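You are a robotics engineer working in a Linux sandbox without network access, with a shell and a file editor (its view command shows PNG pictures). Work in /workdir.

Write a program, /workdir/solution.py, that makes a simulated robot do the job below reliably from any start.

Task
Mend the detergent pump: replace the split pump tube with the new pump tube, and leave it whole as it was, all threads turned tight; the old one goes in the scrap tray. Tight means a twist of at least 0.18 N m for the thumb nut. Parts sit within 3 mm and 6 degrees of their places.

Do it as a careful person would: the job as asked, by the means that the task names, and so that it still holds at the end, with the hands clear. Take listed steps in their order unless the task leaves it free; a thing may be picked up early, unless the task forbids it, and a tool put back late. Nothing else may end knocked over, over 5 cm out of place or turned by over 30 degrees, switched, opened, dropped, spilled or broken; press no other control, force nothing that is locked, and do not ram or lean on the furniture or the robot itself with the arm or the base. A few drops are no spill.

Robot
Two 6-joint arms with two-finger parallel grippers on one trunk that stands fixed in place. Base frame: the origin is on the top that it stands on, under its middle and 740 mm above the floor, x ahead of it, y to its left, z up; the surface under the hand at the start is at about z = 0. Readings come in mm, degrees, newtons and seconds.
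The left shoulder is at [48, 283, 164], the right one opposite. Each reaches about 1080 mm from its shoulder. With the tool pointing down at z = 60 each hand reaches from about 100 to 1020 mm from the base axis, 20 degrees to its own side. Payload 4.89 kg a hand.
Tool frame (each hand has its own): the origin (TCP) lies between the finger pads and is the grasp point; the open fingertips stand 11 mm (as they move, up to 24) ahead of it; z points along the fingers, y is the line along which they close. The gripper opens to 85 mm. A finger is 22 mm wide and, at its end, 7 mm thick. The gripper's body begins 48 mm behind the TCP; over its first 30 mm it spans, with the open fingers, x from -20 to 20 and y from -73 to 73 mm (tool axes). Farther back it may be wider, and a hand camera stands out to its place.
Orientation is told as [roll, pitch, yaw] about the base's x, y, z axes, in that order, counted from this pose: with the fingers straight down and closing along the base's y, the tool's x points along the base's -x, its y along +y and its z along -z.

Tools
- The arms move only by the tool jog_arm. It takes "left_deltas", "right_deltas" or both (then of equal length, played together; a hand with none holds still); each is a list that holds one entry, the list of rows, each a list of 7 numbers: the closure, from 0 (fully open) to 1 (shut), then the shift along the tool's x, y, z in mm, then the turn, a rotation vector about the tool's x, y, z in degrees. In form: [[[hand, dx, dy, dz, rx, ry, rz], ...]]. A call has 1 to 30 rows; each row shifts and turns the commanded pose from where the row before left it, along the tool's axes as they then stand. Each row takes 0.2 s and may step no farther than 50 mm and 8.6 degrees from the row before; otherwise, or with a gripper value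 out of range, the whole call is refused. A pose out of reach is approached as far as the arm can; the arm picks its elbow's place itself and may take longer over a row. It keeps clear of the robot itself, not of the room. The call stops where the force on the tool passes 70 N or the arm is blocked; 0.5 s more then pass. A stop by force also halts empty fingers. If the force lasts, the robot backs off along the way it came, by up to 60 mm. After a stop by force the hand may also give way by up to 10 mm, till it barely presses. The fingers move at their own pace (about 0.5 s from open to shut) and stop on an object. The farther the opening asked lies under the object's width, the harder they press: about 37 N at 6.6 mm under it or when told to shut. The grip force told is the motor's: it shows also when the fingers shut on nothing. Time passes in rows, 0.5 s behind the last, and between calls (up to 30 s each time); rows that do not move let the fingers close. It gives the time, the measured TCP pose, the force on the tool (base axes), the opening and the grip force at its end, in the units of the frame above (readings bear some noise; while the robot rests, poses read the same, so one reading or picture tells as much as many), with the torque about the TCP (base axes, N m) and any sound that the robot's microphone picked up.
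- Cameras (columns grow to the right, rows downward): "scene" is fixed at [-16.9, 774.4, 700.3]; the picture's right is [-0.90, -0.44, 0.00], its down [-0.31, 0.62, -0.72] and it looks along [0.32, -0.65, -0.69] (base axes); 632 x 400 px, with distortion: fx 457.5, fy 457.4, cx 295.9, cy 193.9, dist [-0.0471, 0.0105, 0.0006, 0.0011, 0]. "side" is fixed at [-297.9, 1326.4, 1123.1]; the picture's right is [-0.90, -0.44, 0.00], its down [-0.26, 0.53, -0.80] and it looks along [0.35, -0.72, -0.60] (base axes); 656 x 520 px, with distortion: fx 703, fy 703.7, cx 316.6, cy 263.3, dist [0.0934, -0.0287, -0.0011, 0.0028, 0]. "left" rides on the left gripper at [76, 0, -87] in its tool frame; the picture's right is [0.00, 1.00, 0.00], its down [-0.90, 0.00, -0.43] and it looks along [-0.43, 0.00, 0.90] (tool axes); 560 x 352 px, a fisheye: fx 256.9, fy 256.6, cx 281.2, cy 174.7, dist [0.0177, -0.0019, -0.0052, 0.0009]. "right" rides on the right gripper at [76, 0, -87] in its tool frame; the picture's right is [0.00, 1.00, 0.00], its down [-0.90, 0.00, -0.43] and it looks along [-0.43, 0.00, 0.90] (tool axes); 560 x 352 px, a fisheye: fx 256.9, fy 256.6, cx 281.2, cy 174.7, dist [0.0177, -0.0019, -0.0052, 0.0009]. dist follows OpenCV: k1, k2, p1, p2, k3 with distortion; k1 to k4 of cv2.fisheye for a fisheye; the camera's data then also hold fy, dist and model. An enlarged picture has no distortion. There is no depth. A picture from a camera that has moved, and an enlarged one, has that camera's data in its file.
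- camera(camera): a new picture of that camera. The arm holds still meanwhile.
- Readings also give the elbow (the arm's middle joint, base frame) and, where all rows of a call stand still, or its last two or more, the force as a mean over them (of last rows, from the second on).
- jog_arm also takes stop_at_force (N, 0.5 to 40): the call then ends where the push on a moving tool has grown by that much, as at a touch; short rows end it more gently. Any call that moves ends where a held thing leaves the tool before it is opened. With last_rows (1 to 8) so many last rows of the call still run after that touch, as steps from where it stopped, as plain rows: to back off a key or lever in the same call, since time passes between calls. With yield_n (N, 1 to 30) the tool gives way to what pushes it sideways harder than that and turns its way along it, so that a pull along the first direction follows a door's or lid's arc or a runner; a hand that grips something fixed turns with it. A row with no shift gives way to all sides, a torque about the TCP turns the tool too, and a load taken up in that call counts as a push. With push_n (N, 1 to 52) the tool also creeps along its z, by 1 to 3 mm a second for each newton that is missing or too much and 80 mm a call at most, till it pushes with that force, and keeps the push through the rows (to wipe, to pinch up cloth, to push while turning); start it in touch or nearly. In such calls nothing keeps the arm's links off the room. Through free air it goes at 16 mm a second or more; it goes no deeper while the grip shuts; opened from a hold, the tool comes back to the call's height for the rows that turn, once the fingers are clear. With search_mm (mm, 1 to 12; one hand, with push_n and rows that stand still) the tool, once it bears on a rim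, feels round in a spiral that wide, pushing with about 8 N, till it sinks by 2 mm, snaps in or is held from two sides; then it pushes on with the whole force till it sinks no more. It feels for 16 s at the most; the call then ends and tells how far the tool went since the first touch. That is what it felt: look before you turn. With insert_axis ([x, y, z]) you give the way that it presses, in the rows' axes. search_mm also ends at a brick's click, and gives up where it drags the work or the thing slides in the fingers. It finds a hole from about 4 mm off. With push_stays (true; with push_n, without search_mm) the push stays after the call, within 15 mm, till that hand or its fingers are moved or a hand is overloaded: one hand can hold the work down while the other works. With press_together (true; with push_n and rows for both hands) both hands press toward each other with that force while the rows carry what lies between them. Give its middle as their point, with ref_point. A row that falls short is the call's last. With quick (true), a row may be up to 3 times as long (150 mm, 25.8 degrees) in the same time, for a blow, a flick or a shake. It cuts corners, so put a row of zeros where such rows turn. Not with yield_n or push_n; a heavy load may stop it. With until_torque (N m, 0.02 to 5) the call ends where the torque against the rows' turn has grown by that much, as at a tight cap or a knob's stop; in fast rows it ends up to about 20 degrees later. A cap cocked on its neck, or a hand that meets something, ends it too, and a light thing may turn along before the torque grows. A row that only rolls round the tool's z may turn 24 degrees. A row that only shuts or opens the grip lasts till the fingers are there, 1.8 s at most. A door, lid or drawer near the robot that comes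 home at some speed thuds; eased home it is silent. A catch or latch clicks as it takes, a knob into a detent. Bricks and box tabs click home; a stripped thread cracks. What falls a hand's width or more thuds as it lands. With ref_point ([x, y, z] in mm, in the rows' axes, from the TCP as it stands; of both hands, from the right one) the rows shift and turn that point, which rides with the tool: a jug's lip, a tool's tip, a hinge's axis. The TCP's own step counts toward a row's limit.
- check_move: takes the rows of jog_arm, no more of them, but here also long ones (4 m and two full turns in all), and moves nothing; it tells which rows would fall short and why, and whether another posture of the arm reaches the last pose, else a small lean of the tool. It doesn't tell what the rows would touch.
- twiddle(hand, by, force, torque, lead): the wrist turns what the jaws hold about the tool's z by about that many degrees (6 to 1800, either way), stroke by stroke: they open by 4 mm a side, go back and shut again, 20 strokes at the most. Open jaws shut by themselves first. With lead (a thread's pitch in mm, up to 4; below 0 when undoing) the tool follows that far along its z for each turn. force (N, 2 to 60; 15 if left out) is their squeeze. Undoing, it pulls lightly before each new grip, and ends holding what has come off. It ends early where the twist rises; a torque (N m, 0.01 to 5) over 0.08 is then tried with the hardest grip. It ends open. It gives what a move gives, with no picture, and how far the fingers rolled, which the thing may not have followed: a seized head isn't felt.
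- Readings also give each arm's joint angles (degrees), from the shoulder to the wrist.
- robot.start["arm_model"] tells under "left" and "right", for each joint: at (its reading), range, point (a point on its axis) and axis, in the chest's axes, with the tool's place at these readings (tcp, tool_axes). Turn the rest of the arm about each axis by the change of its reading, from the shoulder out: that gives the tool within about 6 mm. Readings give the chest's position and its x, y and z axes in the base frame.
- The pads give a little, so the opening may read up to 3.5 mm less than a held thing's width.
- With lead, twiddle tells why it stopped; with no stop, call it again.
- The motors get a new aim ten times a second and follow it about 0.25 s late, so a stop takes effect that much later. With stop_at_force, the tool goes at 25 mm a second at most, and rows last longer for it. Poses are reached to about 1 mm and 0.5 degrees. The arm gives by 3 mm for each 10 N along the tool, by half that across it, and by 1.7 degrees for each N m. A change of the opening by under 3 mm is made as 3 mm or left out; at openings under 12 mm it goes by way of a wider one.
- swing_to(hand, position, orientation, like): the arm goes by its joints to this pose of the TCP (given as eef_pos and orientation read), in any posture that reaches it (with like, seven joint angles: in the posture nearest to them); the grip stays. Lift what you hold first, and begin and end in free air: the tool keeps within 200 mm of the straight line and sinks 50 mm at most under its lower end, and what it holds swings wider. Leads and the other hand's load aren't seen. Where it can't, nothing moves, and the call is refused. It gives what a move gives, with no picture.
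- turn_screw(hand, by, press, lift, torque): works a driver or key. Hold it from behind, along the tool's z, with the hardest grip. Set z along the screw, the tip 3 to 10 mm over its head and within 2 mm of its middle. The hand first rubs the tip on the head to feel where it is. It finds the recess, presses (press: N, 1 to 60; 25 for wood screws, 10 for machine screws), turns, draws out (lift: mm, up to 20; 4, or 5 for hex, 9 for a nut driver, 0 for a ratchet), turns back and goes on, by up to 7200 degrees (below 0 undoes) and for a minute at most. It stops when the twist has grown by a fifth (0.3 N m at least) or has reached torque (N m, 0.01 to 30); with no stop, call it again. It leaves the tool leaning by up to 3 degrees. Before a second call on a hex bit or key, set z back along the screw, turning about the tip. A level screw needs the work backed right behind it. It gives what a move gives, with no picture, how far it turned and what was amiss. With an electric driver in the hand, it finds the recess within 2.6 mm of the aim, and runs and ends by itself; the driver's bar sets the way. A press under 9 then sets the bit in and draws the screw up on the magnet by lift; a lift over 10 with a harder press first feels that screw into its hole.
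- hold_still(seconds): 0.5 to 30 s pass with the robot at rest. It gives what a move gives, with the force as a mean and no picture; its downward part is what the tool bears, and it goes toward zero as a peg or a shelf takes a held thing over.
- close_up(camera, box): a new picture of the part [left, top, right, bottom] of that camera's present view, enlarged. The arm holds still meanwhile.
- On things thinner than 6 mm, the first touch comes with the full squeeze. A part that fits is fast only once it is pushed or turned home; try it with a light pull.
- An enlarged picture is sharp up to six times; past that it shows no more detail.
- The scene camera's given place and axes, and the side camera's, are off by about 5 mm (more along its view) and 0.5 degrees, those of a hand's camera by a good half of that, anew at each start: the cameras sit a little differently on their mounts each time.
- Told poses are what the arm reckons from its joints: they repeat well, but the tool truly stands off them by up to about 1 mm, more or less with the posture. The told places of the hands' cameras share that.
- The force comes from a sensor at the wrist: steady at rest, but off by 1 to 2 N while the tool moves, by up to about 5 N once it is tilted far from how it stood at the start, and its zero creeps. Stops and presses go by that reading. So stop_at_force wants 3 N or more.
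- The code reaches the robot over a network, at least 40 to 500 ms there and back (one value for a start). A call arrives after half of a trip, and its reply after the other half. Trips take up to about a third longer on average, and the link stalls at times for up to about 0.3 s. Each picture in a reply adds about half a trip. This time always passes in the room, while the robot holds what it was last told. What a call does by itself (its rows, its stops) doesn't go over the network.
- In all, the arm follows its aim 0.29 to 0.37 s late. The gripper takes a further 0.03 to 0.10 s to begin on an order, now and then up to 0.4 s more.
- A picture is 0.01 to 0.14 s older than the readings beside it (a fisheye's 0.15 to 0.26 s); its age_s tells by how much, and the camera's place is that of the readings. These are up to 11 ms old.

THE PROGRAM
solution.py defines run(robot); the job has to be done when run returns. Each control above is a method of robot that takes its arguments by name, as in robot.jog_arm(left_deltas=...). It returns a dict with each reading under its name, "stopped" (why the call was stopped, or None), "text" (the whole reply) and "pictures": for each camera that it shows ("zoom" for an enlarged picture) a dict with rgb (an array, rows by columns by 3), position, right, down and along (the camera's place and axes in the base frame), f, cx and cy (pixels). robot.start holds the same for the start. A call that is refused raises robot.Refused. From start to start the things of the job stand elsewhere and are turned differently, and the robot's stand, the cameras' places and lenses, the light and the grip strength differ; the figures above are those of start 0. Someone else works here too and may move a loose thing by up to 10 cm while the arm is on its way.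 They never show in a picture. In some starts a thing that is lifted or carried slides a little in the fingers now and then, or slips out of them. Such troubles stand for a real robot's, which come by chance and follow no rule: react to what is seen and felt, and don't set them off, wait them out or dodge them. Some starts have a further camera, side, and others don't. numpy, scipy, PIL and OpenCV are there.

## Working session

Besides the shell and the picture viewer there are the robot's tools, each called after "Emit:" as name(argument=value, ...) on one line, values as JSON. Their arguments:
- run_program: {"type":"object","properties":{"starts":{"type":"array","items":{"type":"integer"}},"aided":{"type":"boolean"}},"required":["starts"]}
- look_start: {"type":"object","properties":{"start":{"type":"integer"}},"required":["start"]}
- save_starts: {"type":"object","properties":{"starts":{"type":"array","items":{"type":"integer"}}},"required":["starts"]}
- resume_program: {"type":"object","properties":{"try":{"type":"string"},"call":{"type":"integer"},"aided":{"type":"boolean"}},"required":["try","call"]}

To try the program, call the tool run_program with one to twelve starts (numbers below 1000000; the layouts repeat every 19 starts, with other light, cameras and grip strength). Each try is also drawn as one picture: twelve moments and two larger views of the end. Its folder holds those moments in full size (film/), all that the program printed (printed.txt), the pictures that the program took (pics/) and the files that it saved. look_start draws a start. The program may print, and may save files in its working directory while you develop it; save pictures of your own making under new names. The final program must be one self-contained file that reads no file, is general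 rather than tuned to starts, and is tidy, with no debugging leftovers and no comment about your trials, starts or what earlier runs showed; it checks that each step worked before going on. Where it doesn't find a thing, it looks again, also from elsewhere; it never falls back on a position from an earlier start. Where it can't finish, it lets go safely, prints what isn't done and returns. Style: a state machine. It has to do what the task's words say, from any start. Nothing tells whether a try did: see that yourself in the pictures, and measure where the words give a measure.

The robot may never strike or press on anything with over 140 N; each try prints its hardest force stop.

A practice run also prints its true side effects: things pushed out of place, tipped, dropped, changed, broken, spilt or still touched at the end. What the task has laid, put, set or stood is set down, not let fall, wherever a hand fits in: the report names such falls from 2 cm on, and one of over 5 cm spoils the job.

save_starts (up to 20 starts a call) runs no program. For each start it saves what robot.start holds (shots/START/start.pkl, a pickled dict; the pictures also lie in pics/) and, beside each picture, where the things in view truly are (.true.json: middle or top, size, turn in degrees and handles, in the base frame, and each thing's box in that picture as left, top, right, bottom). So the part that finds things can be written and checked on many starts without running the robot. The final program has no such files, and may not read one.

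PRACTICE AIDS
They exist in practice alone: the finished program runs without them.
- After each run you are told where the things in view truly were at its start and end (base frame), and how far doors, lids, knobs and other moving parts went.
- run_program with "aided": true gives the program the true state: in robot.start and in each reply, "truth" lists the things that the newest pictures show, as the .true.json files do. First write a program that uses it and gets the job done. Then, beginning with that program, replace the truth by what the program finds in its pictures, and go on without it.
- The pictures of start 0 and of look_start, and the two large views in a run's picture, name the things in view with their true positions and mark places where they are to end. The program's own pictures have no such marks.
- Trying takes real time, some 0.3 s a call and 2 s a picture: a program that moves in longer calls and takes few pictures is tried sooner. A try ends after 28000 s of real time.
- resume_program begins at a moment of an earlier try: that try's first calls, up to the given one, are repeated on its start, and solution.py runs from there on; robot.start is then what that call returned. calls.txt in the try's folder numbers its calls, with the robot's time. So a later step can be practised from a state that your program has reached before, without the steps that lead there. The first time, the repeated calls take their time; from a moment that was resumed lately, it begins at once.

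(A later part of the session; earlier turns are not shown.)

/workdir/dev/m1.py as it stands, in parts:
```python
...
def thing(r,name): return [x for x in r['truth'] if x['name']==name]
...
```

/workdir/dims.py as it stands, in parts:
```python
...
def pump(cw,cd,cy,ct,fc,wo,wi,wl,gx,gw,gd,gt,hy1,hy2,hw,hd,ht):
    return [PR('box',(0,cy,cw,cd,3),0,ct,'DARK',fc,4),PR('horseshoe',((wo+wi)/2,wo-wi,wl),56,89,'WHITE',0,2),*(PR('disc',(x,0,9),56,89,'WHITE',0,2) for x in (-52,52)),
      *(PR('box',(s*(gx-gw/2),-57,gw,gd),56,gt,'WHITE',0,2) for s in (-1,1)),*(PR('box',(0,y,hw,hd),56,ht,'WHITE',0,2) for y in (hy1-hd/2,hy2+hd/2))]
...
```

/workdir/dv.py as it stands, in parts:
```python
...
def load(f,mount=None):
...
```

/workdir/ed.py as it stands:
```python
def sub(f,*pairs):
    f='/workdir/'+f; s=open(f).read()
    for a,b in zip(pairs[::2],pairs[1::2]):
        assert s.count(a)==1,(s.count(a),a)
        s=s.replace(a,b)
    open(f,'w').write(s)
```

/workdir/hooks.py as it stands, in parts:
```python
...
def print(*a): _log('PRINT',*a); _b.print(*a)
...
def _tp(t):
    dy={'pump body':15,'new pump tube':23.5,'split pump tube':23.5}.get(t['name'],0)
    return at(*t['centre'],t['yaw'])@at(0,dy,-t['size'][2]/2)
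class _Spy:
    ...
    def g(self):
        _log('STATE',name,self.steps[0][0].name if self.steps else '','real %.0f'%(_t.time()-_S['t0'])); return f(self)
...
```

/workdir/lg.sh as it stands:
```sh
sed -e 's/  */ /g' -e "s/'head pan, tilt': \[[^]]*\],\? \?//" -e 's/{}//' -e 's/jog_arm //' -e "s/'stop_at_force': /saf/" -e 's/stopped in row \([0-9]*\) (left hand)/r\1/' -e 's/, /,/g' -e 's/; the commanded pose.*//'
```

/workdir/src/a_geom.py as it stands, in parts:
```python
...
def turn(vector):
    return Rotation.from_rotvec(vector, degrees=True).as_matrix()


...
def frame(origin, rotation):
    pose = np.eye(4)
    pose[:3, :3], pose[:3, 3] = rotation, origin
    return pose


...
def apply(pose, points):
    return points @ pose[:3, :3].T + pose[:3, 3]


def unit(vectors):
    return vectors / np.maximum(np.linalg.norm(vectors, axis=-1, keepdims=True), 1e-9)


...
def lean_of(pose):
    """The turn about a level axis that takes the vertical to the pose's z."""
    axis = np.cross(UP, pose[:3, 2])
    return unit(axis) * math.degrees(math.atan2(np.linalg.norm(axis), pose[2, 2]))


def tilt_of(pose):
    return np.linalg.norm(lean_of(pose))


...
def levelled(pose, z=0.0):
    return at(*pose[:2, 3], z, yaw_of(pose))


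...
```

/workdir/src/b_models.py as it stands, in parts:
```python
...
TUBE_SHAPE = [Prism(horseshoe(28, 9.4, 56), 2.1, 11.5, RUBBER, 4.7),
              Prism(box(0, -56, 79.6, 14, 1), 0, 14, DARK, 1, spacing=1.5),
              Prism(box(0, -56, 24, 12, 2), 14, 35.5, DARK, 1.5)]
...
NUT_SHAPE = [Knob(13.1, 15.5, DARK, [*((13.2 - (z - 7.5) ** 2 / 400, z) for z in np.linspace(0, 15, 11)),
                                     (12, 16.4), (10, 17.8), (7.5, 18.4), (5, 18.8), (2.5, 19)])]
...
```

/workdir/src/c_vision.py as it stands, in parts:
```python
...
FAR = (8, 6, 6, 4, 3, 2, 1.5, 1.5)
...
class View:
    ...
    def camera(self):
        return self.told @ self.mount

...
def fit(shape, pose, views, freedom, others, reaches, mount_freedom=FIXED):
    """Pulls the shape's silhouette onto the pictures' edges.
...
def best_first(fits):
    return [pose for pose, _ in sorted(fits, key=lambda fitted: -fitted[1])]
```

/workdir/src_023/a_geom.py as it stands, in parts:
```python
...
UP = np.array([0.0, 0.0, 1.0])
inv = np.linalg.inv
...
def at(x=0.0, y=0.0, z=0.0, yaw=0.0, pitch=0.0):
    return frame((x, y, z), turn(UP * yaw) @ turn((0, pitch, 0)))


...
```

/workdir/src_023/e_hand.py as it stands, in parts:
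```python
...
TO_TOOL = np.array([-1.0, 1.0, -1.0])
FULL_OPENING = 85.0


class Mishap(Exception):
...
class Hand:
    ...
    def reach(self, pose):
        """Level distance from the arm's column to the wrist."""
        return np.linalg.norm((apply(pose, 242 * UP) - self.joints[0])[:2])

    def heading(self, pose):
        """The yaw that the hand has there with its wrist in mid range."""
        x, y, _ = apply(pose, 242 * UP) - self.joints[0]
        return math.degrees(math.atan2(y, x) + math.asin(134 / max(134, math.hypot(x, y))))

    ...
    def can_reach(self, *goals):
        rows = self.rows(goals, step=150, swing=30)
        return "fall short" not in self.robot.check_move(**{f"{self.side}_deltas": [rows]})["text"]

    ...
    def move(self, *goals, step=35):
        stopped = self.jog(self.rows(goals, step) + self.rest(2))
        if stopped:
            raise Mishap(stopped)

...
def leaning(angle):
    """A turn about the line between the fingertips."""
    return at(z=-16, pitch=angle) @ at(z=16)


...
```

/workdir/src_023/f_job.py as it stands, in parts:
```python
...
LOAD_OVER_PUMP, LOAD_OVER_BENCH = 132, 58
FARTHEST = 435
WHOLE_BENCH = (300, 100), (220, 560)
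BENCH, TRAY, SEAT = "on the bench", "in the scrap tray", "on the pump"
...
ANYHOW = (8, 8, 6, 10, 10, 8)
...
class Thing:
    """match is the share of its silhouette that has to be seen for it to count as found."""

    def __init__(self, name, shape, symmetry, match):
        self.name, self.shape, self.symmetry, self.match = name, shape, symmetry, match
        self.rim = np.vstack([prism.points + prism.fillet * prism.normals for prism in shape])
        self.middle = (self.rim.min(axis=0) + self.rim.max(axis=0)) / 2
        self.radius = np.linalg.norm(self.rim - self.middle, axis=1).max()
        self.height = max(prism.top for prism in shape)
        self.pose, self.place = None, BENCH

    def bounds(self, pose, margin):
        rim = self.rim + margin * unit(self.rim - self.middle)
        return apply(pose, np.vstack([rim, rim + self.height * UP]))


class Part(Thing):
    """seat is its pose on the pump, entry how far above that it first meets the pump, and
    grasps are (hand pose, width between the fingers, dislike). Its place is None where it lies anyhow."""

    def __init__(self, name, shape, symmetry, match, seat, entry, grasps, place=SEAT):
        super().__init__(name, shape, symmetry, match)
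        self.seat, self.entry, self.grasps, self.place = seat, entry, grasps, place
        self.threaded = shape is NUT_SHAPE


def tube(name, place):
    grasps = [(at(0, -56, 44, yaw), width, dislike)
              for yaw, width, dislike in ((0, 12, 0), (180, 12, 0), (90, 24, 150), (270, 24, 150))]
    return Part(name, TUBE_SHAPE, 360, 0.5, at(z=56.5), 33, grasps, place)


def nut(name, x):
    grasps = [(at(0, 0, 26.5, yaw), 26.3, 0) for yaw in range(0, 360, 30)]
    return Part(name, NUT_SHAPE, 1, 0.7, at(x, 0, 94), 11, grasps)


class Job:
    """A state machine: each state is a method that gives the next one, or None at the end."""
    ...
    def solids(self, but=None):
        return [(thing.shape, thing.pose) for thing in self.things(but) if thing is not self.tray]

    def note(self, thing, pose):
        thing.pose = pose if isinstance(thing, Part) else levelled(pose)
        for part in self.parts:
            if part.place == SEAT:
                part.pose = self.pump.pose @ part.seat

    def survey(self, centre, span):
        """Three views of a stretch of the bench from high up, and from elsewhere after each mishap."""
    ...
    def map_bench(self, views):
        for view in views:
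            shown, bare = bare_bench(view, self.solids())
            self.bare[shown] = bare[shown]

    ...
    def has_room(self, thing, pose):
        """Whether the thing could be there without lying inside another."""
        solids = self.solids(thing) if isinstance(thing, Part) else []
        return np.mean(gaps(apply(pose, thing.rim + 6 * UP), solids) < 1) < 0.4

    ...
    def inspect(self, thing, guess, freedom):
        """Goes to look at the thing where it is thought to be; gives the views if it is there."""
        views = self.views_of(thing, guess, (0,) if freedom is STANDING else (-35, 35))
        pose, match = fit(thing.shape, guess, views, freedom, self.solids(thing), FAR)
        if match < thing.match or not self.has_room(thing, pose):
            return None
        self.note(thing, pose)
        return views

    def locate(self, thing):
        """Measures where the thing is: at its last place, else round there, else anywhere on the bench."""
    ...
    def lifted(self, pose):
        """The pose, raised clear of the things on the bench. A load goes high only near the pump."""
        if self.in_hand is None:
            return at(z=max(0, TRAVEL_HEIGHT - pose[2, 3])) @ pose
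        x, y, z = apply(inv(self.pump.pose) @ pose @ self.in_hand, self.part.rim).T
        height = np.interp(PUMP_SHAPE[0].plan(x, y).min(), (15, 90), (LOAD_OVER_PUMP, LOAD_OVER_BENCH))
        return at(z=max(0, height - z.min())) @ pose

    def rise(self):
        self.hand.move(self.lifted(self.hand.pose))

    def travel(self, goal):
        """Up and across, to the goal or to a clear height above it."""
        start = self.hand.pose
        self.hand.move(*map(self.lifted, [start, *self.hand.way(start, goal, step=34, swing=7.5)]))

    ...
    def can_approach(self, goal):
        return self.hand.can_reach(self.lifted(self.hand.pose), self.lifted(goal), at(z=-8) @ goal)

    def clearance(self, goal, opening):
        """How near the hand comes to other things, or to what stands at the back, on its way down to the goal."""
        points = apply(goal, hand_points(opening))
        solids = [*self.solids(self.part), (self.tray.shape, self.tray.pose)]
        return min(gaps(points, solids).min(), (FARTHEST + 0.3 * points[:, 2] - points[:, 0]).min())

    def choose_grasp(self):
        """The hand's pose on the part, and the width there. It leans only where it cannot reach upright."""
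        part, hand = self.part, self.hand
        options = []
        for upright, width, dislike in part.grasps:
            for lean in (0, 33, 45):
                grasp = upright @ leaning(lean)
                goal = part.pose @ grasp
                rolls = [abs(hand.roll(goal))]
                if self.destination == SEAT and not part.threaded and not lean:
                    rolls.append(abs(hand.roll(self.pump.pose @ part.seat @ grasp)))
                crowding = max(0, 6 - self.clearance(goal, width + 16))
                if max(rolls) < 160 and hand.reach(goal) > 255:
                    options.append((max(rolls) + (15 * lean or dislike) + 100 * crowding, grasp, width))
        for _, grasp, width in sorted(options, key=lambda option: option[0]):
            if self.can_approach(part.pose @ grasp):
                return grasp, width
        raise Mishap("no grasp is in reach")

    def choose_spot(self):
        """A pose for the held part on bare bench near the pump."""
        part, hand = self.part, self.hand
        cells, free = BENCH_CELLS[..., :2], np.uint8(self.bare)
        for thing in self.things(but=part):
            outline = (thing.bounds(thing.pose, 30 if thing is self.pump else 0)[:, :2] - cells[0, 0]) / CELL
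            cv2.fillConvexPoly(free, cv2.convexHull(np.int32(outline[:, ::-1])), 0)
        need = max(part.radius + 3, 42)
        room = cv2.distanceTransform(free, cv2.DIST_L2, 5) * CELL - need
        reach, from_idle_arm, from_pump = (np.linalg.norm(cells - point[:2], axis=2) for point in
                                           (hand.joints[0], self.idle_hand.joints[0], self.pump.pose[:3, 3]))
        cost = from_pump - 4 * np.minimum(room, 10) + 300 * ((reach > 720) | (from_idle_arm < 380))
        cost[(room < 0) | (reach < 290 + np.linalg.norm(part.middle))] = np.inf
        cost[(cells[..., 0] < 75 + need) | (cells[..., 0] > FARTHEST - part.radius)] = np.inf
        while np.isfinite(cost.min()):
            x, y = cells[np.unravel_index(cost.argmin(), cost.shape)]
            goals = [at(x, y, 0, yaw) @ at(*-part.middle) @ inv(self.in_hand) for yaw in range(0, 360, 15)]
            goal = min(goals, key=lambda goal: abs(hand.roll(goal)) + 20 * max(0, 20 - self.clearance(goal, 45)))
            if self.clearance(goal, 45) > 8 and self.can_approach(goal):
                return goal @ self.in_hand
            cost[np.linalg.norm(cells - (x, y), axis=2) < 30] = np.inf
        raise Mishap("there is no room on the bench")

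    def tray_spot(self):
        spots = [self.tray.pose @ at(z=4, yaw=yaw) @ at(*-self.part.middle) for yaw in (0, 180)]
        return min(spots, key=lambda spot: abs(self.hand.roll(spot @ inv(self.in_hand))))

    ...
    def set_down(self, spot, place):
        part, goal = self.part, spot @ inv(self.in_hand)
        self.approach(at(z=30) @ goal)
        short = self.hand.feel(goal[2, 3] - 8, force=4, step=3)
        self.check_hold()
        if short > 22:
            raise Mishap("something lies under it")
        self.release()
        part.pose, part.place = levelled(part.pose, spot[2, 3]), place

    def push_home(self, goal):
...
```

```bash
cd /workdir && python3 - <<'E'
from ed import sub
sub('src/e_hand.py',
"FULL_OPENING = 85.0\n","FULL_OPENING = 85.0\nWRIST = 242 * UP\n",
"(apply(pose, 242 * UP) - self.joints[0])[:2]","(apply(pose, WRIST) - self.joints[0])[:2]",
"x, y, _ = apply(pose, 242 * UP) - self.joints[0]","x, y, _ = apply(pose, WRIST) - self.joints[0]")
sub('src/f_job.py',
"FARTHEST = 435\n","FARTHEST, BACK_SLOPE = 435, 0.3\nMOST_LEAN = 45\n",
'''    """match is the share of its silhouette that has to be seen for it to count as found."""

    def __init__(self, name, shape, symmetry, match):
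        self.name, self.shape, self.symmetry, self.match = name, shape, symmetry, match
        self.rim = np.vstack([prism.points + prism.fillet * prism.normals for prism in shape])
''','''    """match is the share of its silhouette that has to be seen for it to count as found,
    and tumbles are the poses other than upright in which it may lie after a fall."""

    def __init__(self, name, shape, symmetry, match, tumbles=()):
        self.name, self.shape, self.symmetry, self.match, self.tumbles = name, shape, symmetry, match, tumbles
        tops = np.vstack([prism.points + prism.fillet * prism.normals + prism.top * UP for prism in shape])
        self.rim = tops * (1 - UP)
        self.corners = np.vstack([self.rim, tops])
''',
'''        return apply(pose, np.vstack([rim, rim + self.height * UP]))
''','''        return apply(pose, np.vstack([rim, rim + self.height * UP]))

    def lowest(self, pose):
        return apply(pose, self.corners)[:, 2].min()
''',
'''grasps, place=SEAT):
        super().__init__(name, shape, symmetry, match)''','''grasps, place=SEAT, tumbles=()):
        super().__init__(name, shape, symmetry, match, tumbles)''',
'''    return Part(name, TUBE_SHAPE, 360, 0.5, at(z=56.5), 33, grasps, place)
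''','''    by_nozzles = [(at(0, -73, 23, 90 * way) @ leaning(-118 * way), 63, 0) for way in (-1, 1)]
    on_its_back = [frame(18 * UP, turn((-17, 0, 0))) @ at(pitch=180)]
    return Part(name, TUBE_SHAPE, 360, 0.5, at(z=56.5), 33, grasps + by_nozzles, place, on_its_back)
''',
'''    return Part(name, NUT_SHAPE, 1, 0.7, at(x, 0, 94), 11, grasps)
''','''    from_the_side = [(at(0, 0, 24, 90 + 90 * way) @ leaning(90 * way), 26.3, 0) for way in (-1, 1)]
    on_its_side = [at(0, 0, 13, yaw, pitch=90) @ at(z=-9) for yaw in range(0, 360, 30)]
    return Part(name, NUT_SHAPE, 1, 0.7, at(x, 0, 94), 11, grasps + from_the_side, SEAT, on_its_side)
''',
'''        pose, match = fit(thing.shape, guess, views, freedom, self.solids(thing), FAR)
        if match < thing.match or not self.has_room(thing, pose):
            return None
        self.note(thing, pose)
        return views
''','''        tumbled = [levelled(guess, guess[2, 3]) @ tumble for tumble in thing.tumbles if freedom is ANYHOW]
        fits = [fit(thing.shape, pose, views, freedom, self.solids(thing), FAR) for pose in (guess, *tumbled)]
        found = best_first((pose, match) for pose, match in fits
                           if match > thing.match and thing.lowest(pose) > -8 and self.has_room(thing, pose))
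        if not found:
            return None
        self.note(thing, found[0])
        return views
''',
"@ self.in_hand, self.part.rim).T","@ self.in_hand, self.part.corners).T",
'''        return self.hand.can_reach(self.lifted(self.hand.pose), self.lifted(goal), at(z=-8) @ goal)
''','''        x, _, z = apply(goal, WRIST)
        return (x < FARTHEST + BACK_SLOPE * z
                and self.hand.can_reach(self.lifted(self.hand.pose), self.lifted(goal), at(z=-8) @ goal))
''',
"(FARTHEST + 0.3 * points[:, 2] - points[:, 0])","(FARTHEST + BACK_SLOPE * points[:, 2] - points[:, 0])",
'''        for upright, width, dislike in part.grasps:
            for lean in (0, 33, 45):
                grasp = upright @ leaning(lean)
''','''        for plain, width, dislike in part.grasps:
            for lean in (0, 33, MOST_LEAN):
                grasp = plain @ leaning(lean)
''',
"and not part.threaded and not lean:","and not part.threaded and tilt_of(grasp) < 1:",
"if max(rolls) < 160 and hand.reach(goal) > 255:","if max(rolls) < 160 and hand.reach(goal) > 255 and tilt_of(goal) < MOST_LEAN + 10:",
'''        """A pose for the held part on bare bench near the pump."""
        part, hand = self.part, self.hand
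''','''        """A pose for the held part on bare bench near where it was taken from."""
        part, hand = self.part, self.hand
''',
'''        reach, from_idle_arm, from_pump = (np.linalg.norm(cells - point[:2], axis=2) for point in
                                           (hand.joints[0], self.idle_hand.joints[0], self.pump.pose[:3, 3]))
        cost = from_pump - 4''','''        reach, from_idle_arm, way = (np.linalg.norm(cells - point[:2], axis=2) for point in
                                     (hand.joints[0], self.idle_hand.joints[0], self.taken_from[:3, 3]))
        cost = way - 4''',
'''            goals = [at(x, y, 0, yaw) @ at(*-part.middle) @ inv(self.in_hand) for yaw in range(0, 360, 15)]
''','''            goals = [at(x, y, 0, yaw) @ self.stance() for yaw in range(0, 360, 15)]
''',
'''    def tray_spot(self):''','''    def stance(self):
        """The hand's pose that stands the held part at the origin, as nearly upright as the hand can lean."""
        lean = lean_of(self.in_hand)
        pose = frame(0, turn(-unit(lean) * min(np.linalg.norm(lean), MOST_LEAN)))
        x, y, _ = apply(pose @ self.in_hand, self.part.middle)
        return at(-x, -y, -self.part.lowest(pose @ self.in_hand)) @ pose

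    def tray_spot(self):''',
"levelled(part.pose, spot[2, 3]), place\n","levelled(part.pose, part.lowest(spot)), place if tilt_of(spot) < 10 else None\n")
E
cat > resg.py <<'E'
def _setup(self,nsteps,count):
    T=self.robot.camera(camera='scene')['truth']; g=lambda n:[t for t in T if t['name']==n]
    self.tray.pose=levelled(_tp(g('scrap tray')[0])) if g('scrap tray') else at(330,-220,0,-90)
    self.pump.pose=P=levelled(_tp(g('pump body')[0]))
    nuts=sorted(g('thumb nut'),key=lambda t:-np.linalg.norm((_tp(t)-P@self.parts[5].seat)[:3,3]))
    for part,t in zip(self.parts,[g('split pump tube'),g('new pump tube'),g('pump rotor'),g('pump cover'),nuts[:1],nuts[1:]]):
        if not t: part.place=part.pose=None; print('missing',part.name); continue
        part.pose=levelled(_tp(t[0])); seated=np.linalg.norm((_tp(t[0])-P@part.seat)[:3,3])<4
        part.place=SEAT if seated else None
    self.note(self.pump,P)
    self.steps=self.steps[nsteps:nsteps+count]; self.part,self.destination=self.steps[0]
    self.rise(); self.map_bench(self.survey(*WHOLE_BENCH))
def _prep(self):
    _setup(self,*_ARGS); return self.calibrate
_prep.__name__='prepare'; Job.prepare=_prep
def review(self):
    if self.part.place!=SEAT: self.locate(self.part)
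    return self.withdraw
Job.review=review
_run0=run
def run(robot):
    for side in ('left','right'): robot.start['pictures'][side]=robot.camera(camera=side)['pictures'][side]
    _run0(robot)
E
echo "_ARGS=0,1" > a1.py; python3 build.py resg.py a1.py; sed -n 46,50p runs/026_start1/calls.txt
```

```text
UNUSED LOCAL search {'score'}
longest line 122
1137 lines
46 250.8 s jog_arm
47 251.9 s jog_arm
48 254.7 s jog_arm
49 256.1 s jog_arm
50 259.2 s jog_arm
```

Emit:
resume_program(try="026_start1", call=49, aided=true)

```text
start 1: the program ran to its end; ended at 358 s after 65 calls; force stops 0; side effects: none; picture: runs/029_start1/film.png
truly, at the start (base frame, mm): pump body middle [340.0, 33.0, 53.0], turned -117.0 degrees; new pump tube middle [320.0, 354.0, 24.0], turned 104.0 degrees; pump rotor middle [354.0, 26.0, 73.0], turned -117.0 degrees; pump cover middle [354.0, 26.0, 100.0], turned -117.0 degrees; thumb nut middle [377.0, 72.0, 103.0], turned -117.0 degrees; thumb nut middle [330.0, -21.0, 103.0], turned -117.0 degrees; split pump tube middle [333.0, 37.0, 74.0], turned -117.0 degrees; scrap top [384.0, -215.0, 4.0], turned -75.0 degrees; pump leaflet middle [593.0, 177.0, 133.0], turned -84.0 degrees; scrap tray middle [384.0, -215.0, 15.0], turned -75.0 degrees; spares board middle [322.0, 329.0, 4.0], turned -81.0 degrees
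truly, at the end (base frame, mm): pump body middle [339.0, 32.0, 53.0], turned -118.0 degrees; new pump tube middle [320.0, 354.0, 24.0], turned 104.0 degrees; pump rotor middle [352.0, 25.0, 73.0], turned -118.0 degrees; pump cover middle [352.0, 25.0, 100.0], turned -118.0 degrees; thumb nut middle [376.0, 71.0, 103.0], turned -118.0 degrees; thumb nut middle [198.0, -61.0, 9.0], turned 29.0 degrees; split pump tube middle [331.0, 36.0, 74.0], turned -118.0 degrees; scrap top [384.0, -215.0, 4.0], turned -75.0 degrees; pump leaflet middle [593.0, 177.0, 133.0], turned -84.0 degrees; spares board middle [322.0, 329.0, 4.0], turned -81.0 degrees; scrap tray middle [384.0, -215.0, 15.0], turned -75.0 degrees
```

```bash
cd /workdir && sed -n '/STATE take/,$p' runs/029_start1/log.txt | awk '!/FIT/ || !s[$4 $5 $6]++' | sh lg.sh | cut -c1-170; grep "ANYHOW" runs/029_start1/log.txt | grep nut | tail -13 | grep -o "q [01].[0-9]*" | tr '\n' ' '; echo "_ARGS=5,1" > a1.py; python3 build.py resg.py a1.py
```

```text
STATE take first thumb nut real 82
 #34 t 308.3 [220.3,-131.9,154.5] [0.4,0.6,-138.6] F [-0.1,0.2,0.4] M [-0.02,-0.02,0.01] w 42.8 0.1 J6 -78.0 
 #35 {saf8} t 312.9 [220.9,-132.0,68.8] [0.4,0.6,-138.6] F [-0.1,0.3,0.4] M [-0.04,-0.02,0.03] w 42.8 0.1 J6 -78.0 
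 #37 close_up {'camera': 'left','box': [230,142,324,236]}
 FIT thumb nut STANDING [37] q 0.83 [ 214.4 -137. 11.9 41.2 -58.9 67.3] moved [ 0.6 -0. 0. 0.2 0. -0. ] ERR [-6.6 -7. 7.9 89.2] tilt 90
 #38 t 314.5 [220.9,-132.0,68.9] [0.4,0.6,-138.6] F [-0.1,0.2,0.5] M [-0.03,-0.01,0.02] w 42.8 0.0 J6 -78.0 
 #39 t 315.8 [220.9,-132.0,68.9] [0.4,0.6,-138.6] F [-0.2,0.3,0.5] M [-0.04,-0.02,0.02] w 42.8 0.1 J6 -78.0 
 #40 t 317.2 [220.2,-131.4,68.7] [0.4,0.6,-138.6] F [-0.1,0.3,0.4] M [-0.03,0.0,0.03] w 42.8 0.0 J6 -78.0 
 #41 t 318.6 [220.2,-131.4,68.6] [0.4,0.6,-138.6] F [-0.1,0.5,0.4] M [-0.07,-0.01,0.02] w 42.8 0.0 J6 -78.0 
 #42 t 319.9 [220.2,-131.4,68.6] [0.4,0.6,-138.6] F [0.0,0.3,0.5] M [-0.03,0.01,0.03] w 42.8 0.1 J6 -78.0 
 #43 t 321.3 [220.0,-132.2,68.5] [0.4,0.6,-138.6] F [-0.3,0.2,0.4] M [-0.02,-0.03,0.02] w 42.8 0.0 J6 -78.0 
 #44 {saf6} t 324.5 [220.3,-132.4,28.1] [0.4,0.6,-138.6] F [-0.2,0.2,0.6] M [-0.02,-0.02,0.01] w 42.8 0.0 J6 -78.0 
 #45 t 326.3 [220.3,-132.3,27.9] [0.4,0.6,-138.6] F [-0.3,0.1,0.7] M [-0.02,-0.05,0.02] w 26.8 30.6 J6 -78.0 
STATE lift first thumb nut real 110
 #46 {saf9} t 328.2 [220.2,-132.3,44.3] [0.4,0.6,-138.6] F [-0.1,0.0,-0.2] M [0.01,-0.01,0.01] w 26.8 30.7 J6 -78.0 
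STATE carry first thumb nut real 113
 #47 t 329.8 [220.1,-132.0,86.6] [0.4,0.6,-138.6] F [0.2,0.3,-0.1] M [-0.03,0.03,0.0] w 26.8 31.0 J6 -78.0 
 #49 close_up {'camera': 'left','box': [228,179,327,278]}
 FIT thumb nut HELD [49] q 0.97 [ 214.5 -137.3 70.6 42. -58.6 66.9] moved [-0. -0.3 -0.2 0.8 -0. -0.5] ERR [-7.5 -7.3 7.6 90. ] tilt 90
STATE set_aside first thumb nut real 119
 #51 t 335.0 [199.8,-65.0,108.1] [-0.2,45.1,-60.2] F [-0.8,-0.7,-0.1] M [0.14,-0.09,-0.13] w 26.8 30.1 J6 -0.9 
 #52 {saf8} t 338.1 [200.5,-65.8,55.6] [-0.2,45.1,-60.2] F [-0.6,-0.2,0.5] M [0.04,-0.08,-0.07] w 26.8 30.5 J6 -0.9 
 #53 {saf4} t 341.6 [200.5,-65.5,24.8] [-0.1,45.1,-60.2] F [-1.2,-0.1,1.6] M [0.09,-0.1,-0.11] w 26.8 30.9 J6 -0.9 STOP r14: the force on the tool changed by as much as w
 #54 t 342.8 [200.5,-65.5,24.7] [-0.1,45.1,-60.2] F [-0.9,-0.3,0.4] M [0.08,-0.09,-0.11] w 40.5 0.0 J6 -0.9 
 #55 t 344.7 [200.2,-65.3,155.1] [-0.1,45.1,-60.2] F [-0.8,-0.4,-0.3] M [0.13,-0.05,-0.13] w 40.5 0.0 J6 -0.9 
STATE advance first thumb nut real 148
 #56 t 348.3 [198.3,-64.7,155.2] [0.1,0.0,-93.3] F [-0.1,0.2,0.5] M [-0.03,-0.02,0.01] w 40.5 0.0 J6 -34.6 
 #58 close_up {'camera': 'left','box': [231,88,325,182]}
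 #59 t 352.0 [200.8,-61.9,155.1] [0.1,0.1,-23.5] F [-0.3,0.1,0.1] M [-0.02,-0.03,0.02] w 40.5 0.1 J6 34.7 
 #61 close_up {'camera': 'left','box': [232,89,326,183]}
 FIT thumb nut ANYHOW [58,61] q 0.98 [198.5 -62.3 -0.4 120.5 -0.1 -0.2] moved [-1.9 0.3 -0.4 -0.5 -0.1 0.2] ERR [ 0.5 -1.3 -0.4 91.5] tilt 0
STATE withdraw real 165
 #62 t 354.3 [200.8,-61.9,155.1] [0.1,0.1,-23.5] F [-0.5,0.0,0.2] M [0.0,-0.06,0.01] w 40.5 0.1 J6 34.7 
 #63 t 357.8 [350.3,99.9,318.7] [-0.1,0.1,-0.2] F [-0.3,-0.1,0.2] M [0.02,-0.04,0.0] w 84.7 0.0 J6 29.4 
END mount [1.6 0.7 3.4]
q 0.98 q 0.58 q 0.71 q 0.71 q 0.56 q 0.68 q 0.66 q 0.62 q 0.58 q 0.67 q 0.56 q 0.71 q 0.71 UNUSED LOCAL search {'score'}
longest line 122
1137 lines
```

Emit:
resume_program(try="026_start7", call=199, aided=true)

```text
start 7: the program ran to its end; ended at 904 s after 123 calls; force stops 0; side effects: none; picture: runs/030_start7/film.png
truly, at the start (base frame, mm): pump body middle [261.0, 111.0, 53.0], turned -90.0 degrees; new pump tube middle [230.0, 361.0, 24.0], turned -119.0 degrees; pump rotor middle [276.0, 111.0, 73.0], turned -90.0 degrees; pump cover middle [276.0, 111.0, 100.0], turned -90.0 degrees; thumb nut middle [276.0, 163.0, 103.0], turned -90.0 degrees; thumb nut middle [276.0, 59.0, 103.0], turned -90.0 degrees; split pump tube middle [252.0, 111.0, 74.0], turned -90.0 degrees; scrap top [334.0, -213.0, 4.0], turned -116.0 degrees; pump leaflet middle [608.0, 70.0, 133.0], turned -90.0 degrees; scrap tray middle [334.0, -213.0, 15.0], turned -116.0 degrees; spares board middle [332.0, 361.0, 4.0], turned -93.0 degrees
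truly, at the end (base frame, mm): pump body middle [260.0, 103.0, 53.0], turned -89.0 degrees; new pump tube middle [251.0, 102.0, 74.0], turned -90.0 degrees; pump rotor middle [410.0, 44.0, 15.0], turned -45.0 degrees; pump cover middle [356.0, 479.0, 16.0], turned -45.0 degrees; thumb nut middle [198.0, -67.0, 9.0], turned -20.0 degrees; thumb nut middle [204.0, -3.0, 9.0], turned 24.0 degrees; split pump tube middle [327.0, -209.0, 20.0], turned -116.0 degrees; scrap top [334.0, -213.0, 4.0], turned -116.0 degrees; pump leaflet middle [608.0, 70.0, 133.0], turned -90.0 degrees; spares board middle [332.0, 361.0, 4.0], turned -93.0 degrees; scrap tray middle [334.0, -213.0, 15.0], turned -116.0 degrees
```

```bash
cd /workdir && sed -n '/STATE take/,$p' runs/030_start7/log.txt | awk '!/FIT/ || !s[$4 $5 $6]++' | grep -v close_up | sed -n '1,26p' | grep -v "^  #[0-9]* jog_arm  t.*w 79" | sh lg.sh | cut -c1-150; python3 - <<'E'
import pickle
p=pickle.load(open('runs/026_start7/p174.pkl','rb'))
open('a1.py','w').write('''
def _prep(self):
    self.hand.closure=1.0; self.hand.mount[:]=%r
    self.taken_from=at(250,349,6,-119)
    self.hand.move(at(z=60)@self.hand.pose)
    _setup(self,5,1); self.in_hand=np.array(%r); self.retry=self.find
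    self.travel(at(208,371,100,-28,33)); return self.set_aside
Job.prepare=_prep
'''%(p['mount'].tolist(),p['in_hand'].tolist()))
E
python3 build.py resg.py a1.py
```

```text
STATE take new tube real 102
 #47 {saf8} t 770.7 [248.7,673.9,89.0] [0.6,-13.0,8.6] F [0.0,-0.5,0.0] M [0.04,0.03,0.05] w 79.4 0.1 J6 -80.8 
 FIT tube STANDING [49] q 0.72 [ 323.4 684.7 19.2 94.9 19.4 -162.9] moved [-0.2 0. -0. -0.1 -0. -0. ] ERR [49.7 7.4 27.7 -4.1] tilt 163
 #53 {saf6} t 779.3 [249.3,673.4,48.3] [0.6,-13.0,8.6] F [-0.1,-0.3,-0.1] M [-0.01,0.02,0.05] w 79.4 0.1 J6 -80.7 
 #54 t 781.2 [249.2,673.5,48.7] [0.6,-13.0,8.6] F [-0.3,-0.2,0.1] M [-0.01,0.01,0.04] w 64.0 31.2 J6 -80.7 
STATE lift new tube real 129
 #55 {saf9} t 784.3 [249.1,673.2,86.2] [0.6,-13.0,8.6] F [-0.3,-0.4,-0.6] M [0.02,0.0,0.01] w 64.0 31.0 J6 -80.6 
STATE carry new tube real 137
 #56 t 785.9 [249.3,673.2,108.1] [0.6,-13.0,8.6] F [-0.2,-0.2,-0.9] M [-0.01,0.0,0.02] w 64.0 30.7 J6 -80.6 
 FIT tube HELD [58] q 0.77 [ 324.4 685. 80.7 97.7 23.3 -162.7] moved [ 0.1 0.4 -2.3 0.2 -0.4 -0.4] ERR [49.7 7.7 29.2 -1.3] tilt 165
 FIT tube HELD [58] q 0.27 [ 324.5 684.7 87.8 92.5 17.3 -173.5] moved [-0.1 -0. 3.4 -0.3 -0.3 -0.2] ERR [49.7 7.4 36.3 -6.5] tilt 165
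 FIT tube HELD [58] q 0.36 [ 321.2 684.5 68.5 98.1 22.4 -150.9] moved [ 0. 0.2 -2.5 0.1 1.5 -0.3] ERR [46.4 7.2 17. -0.9] tilt 165
 FIT tube HELD [58] q 0.20 [324.2 684.4 97.5 115.1 -52.4 166.6] moved [-0.2 -0.3 6.3 -1.2 -1.2 0.3] ERR [49.4 7.1 46. 16.1] tilt 165
 FIT tube HELD [58] q 0.18 [ 316.9 683.9 58.4 98.3 20.9 -141.4] moved [ 0. 0. -4.2 0.4 1.1 -0.2] ERR [42.2 6.6 6.9 -0.7] tilt 165
STATE set_aside new tube real 144
 #60 t 794.1 [356.4,-48.0,208.0] [-0.8,44.8,-45.6] F [1.0,1.7,-0.4] M [-0.24,0.11,0.23] w 64.0 30.5 J6 -1.2 
 #61 {saf8} t 797.8 [356.3,-48.1,143.4] [-0.8,44.8,-45.6] F [1.0,1.9,-0.5] M [-0.26,0.11,0.27] w 64.0 30.8 J6 -1.2 
 #62 {saf4} t 801.3 [355.5,-47.9,113.6] [-0.8,44.9,-45.6] F [0.9,2.2,0.9] M [-0.28,0.12,0.28] w 64.0 30.6 J6 -1.2 STOP r13: the force on the tool chan
 #63 t 802.6 [355.5,-48.0,113.6] [-0.8,44.9,-45.6] F [1.2,1.7,0.3] M [-0.28,0.1,0.28] w 78.4 0.1 J6 -1.2 
 #64 t 804.3 [355.4,-48.1,154.8] [-0.8,44.8,-45.6] F [0.7,1.4,-0.6] M [-0.18,0.13,0.2] w 78.4 0.1 J6 -1.2 
STATE find new tube real 171
 #65 t 808.0 [381.1,-89.5,154.7] [0.0,0.1,-78.8] F [-0.2,0.2,-0.3] M [-0.08,0.01,0.03] w 85.1 0.0 J6 -33.9 
UNUSED LOCAL search {'score'}
longest line 122
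1144 lines
```

Emit:
resume_program(try="026_start7", call=175, aided=true)

```text
start 7: the program ran to its end; ended at 834 s after 96 calls; force stops 0; side effects: dp tube is still touched; picture: runs/031_start7/film.png
truly, at the start (base frame, mm): pump body middle [261.0, 111.0, 53.0], turned -90.0 degrees; new pump tube middle [230.0, 361.0, 24.0], turned -119.0 degrees; pump rotor middle [276.0, 111.0, 73.0], turned -90.0 degrees; pump cover middle [276.0, 111.0, 100.0], turned -90.0 degrees; thumb nut middle [276.0, 163.0, 103.0], turned -90.0 degrees; thumb nut middle [276.0, 59.0, 103.0], turned -90.0 degrees; split pump tube middle [252.0, 111.0, 74.0], turned -90.0 degrees; scrap top [334.0, -213.0, 4.0], turned -116.0 degrees; pump leaflet middle [608.0, 70.0, 133.0], turned -90.0 degrees; scrap tray middle [334.0, -213.0, 15.0], turned -116.0 degrees; spares board middle [332.0, 361.0, 4.0], turned -93.0 degrees
truly, at the end (base frame, mm): pump body middle [258.0, 112.0, 53.0], turned -89.0 degrees; new pump tube middle [237.0, 356.0, 24.0], turned -119.0 degrees; pump rotor middle [410.0, 44.0, 15.0], turned -45.0 degrees; pump cover middle [356.0, 479.0, 16.0], turned -45.0 degrees; thumb nut middle [198.0, -67.0, 9.0], turned -20.0 degrees; thumb nut middle [204.0, -3.0, 9.0], turned 24.0 degrees; split pump tube middle [327.0, -209.0, 20.0], turned -116.0 degrees; scrap top [334.0, -213.0, 4.0], turned -116.0 degrees; spares board middle [332.0, 361.0, 4.0], turned -93.0 degrees
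missing rotor
Trouble in set_aside (new tube): something lies under it
Trouble in set_aside (new tube): something lies under it
Trouble in set_aside (new tube): something lies under it
Trouble in set_aside (new tube): something lies under it
Trouble in set_aside (new tube): something lies under it
Trouble in set_aside (new tube): something lies under it
Trouble in set_aside (new tube): something lies under it
Trouble in set_aside (new tube): something lies under it
Trouble in withdraw (new tube): something lies under it
Not done: putting the new tube on the pump.
```

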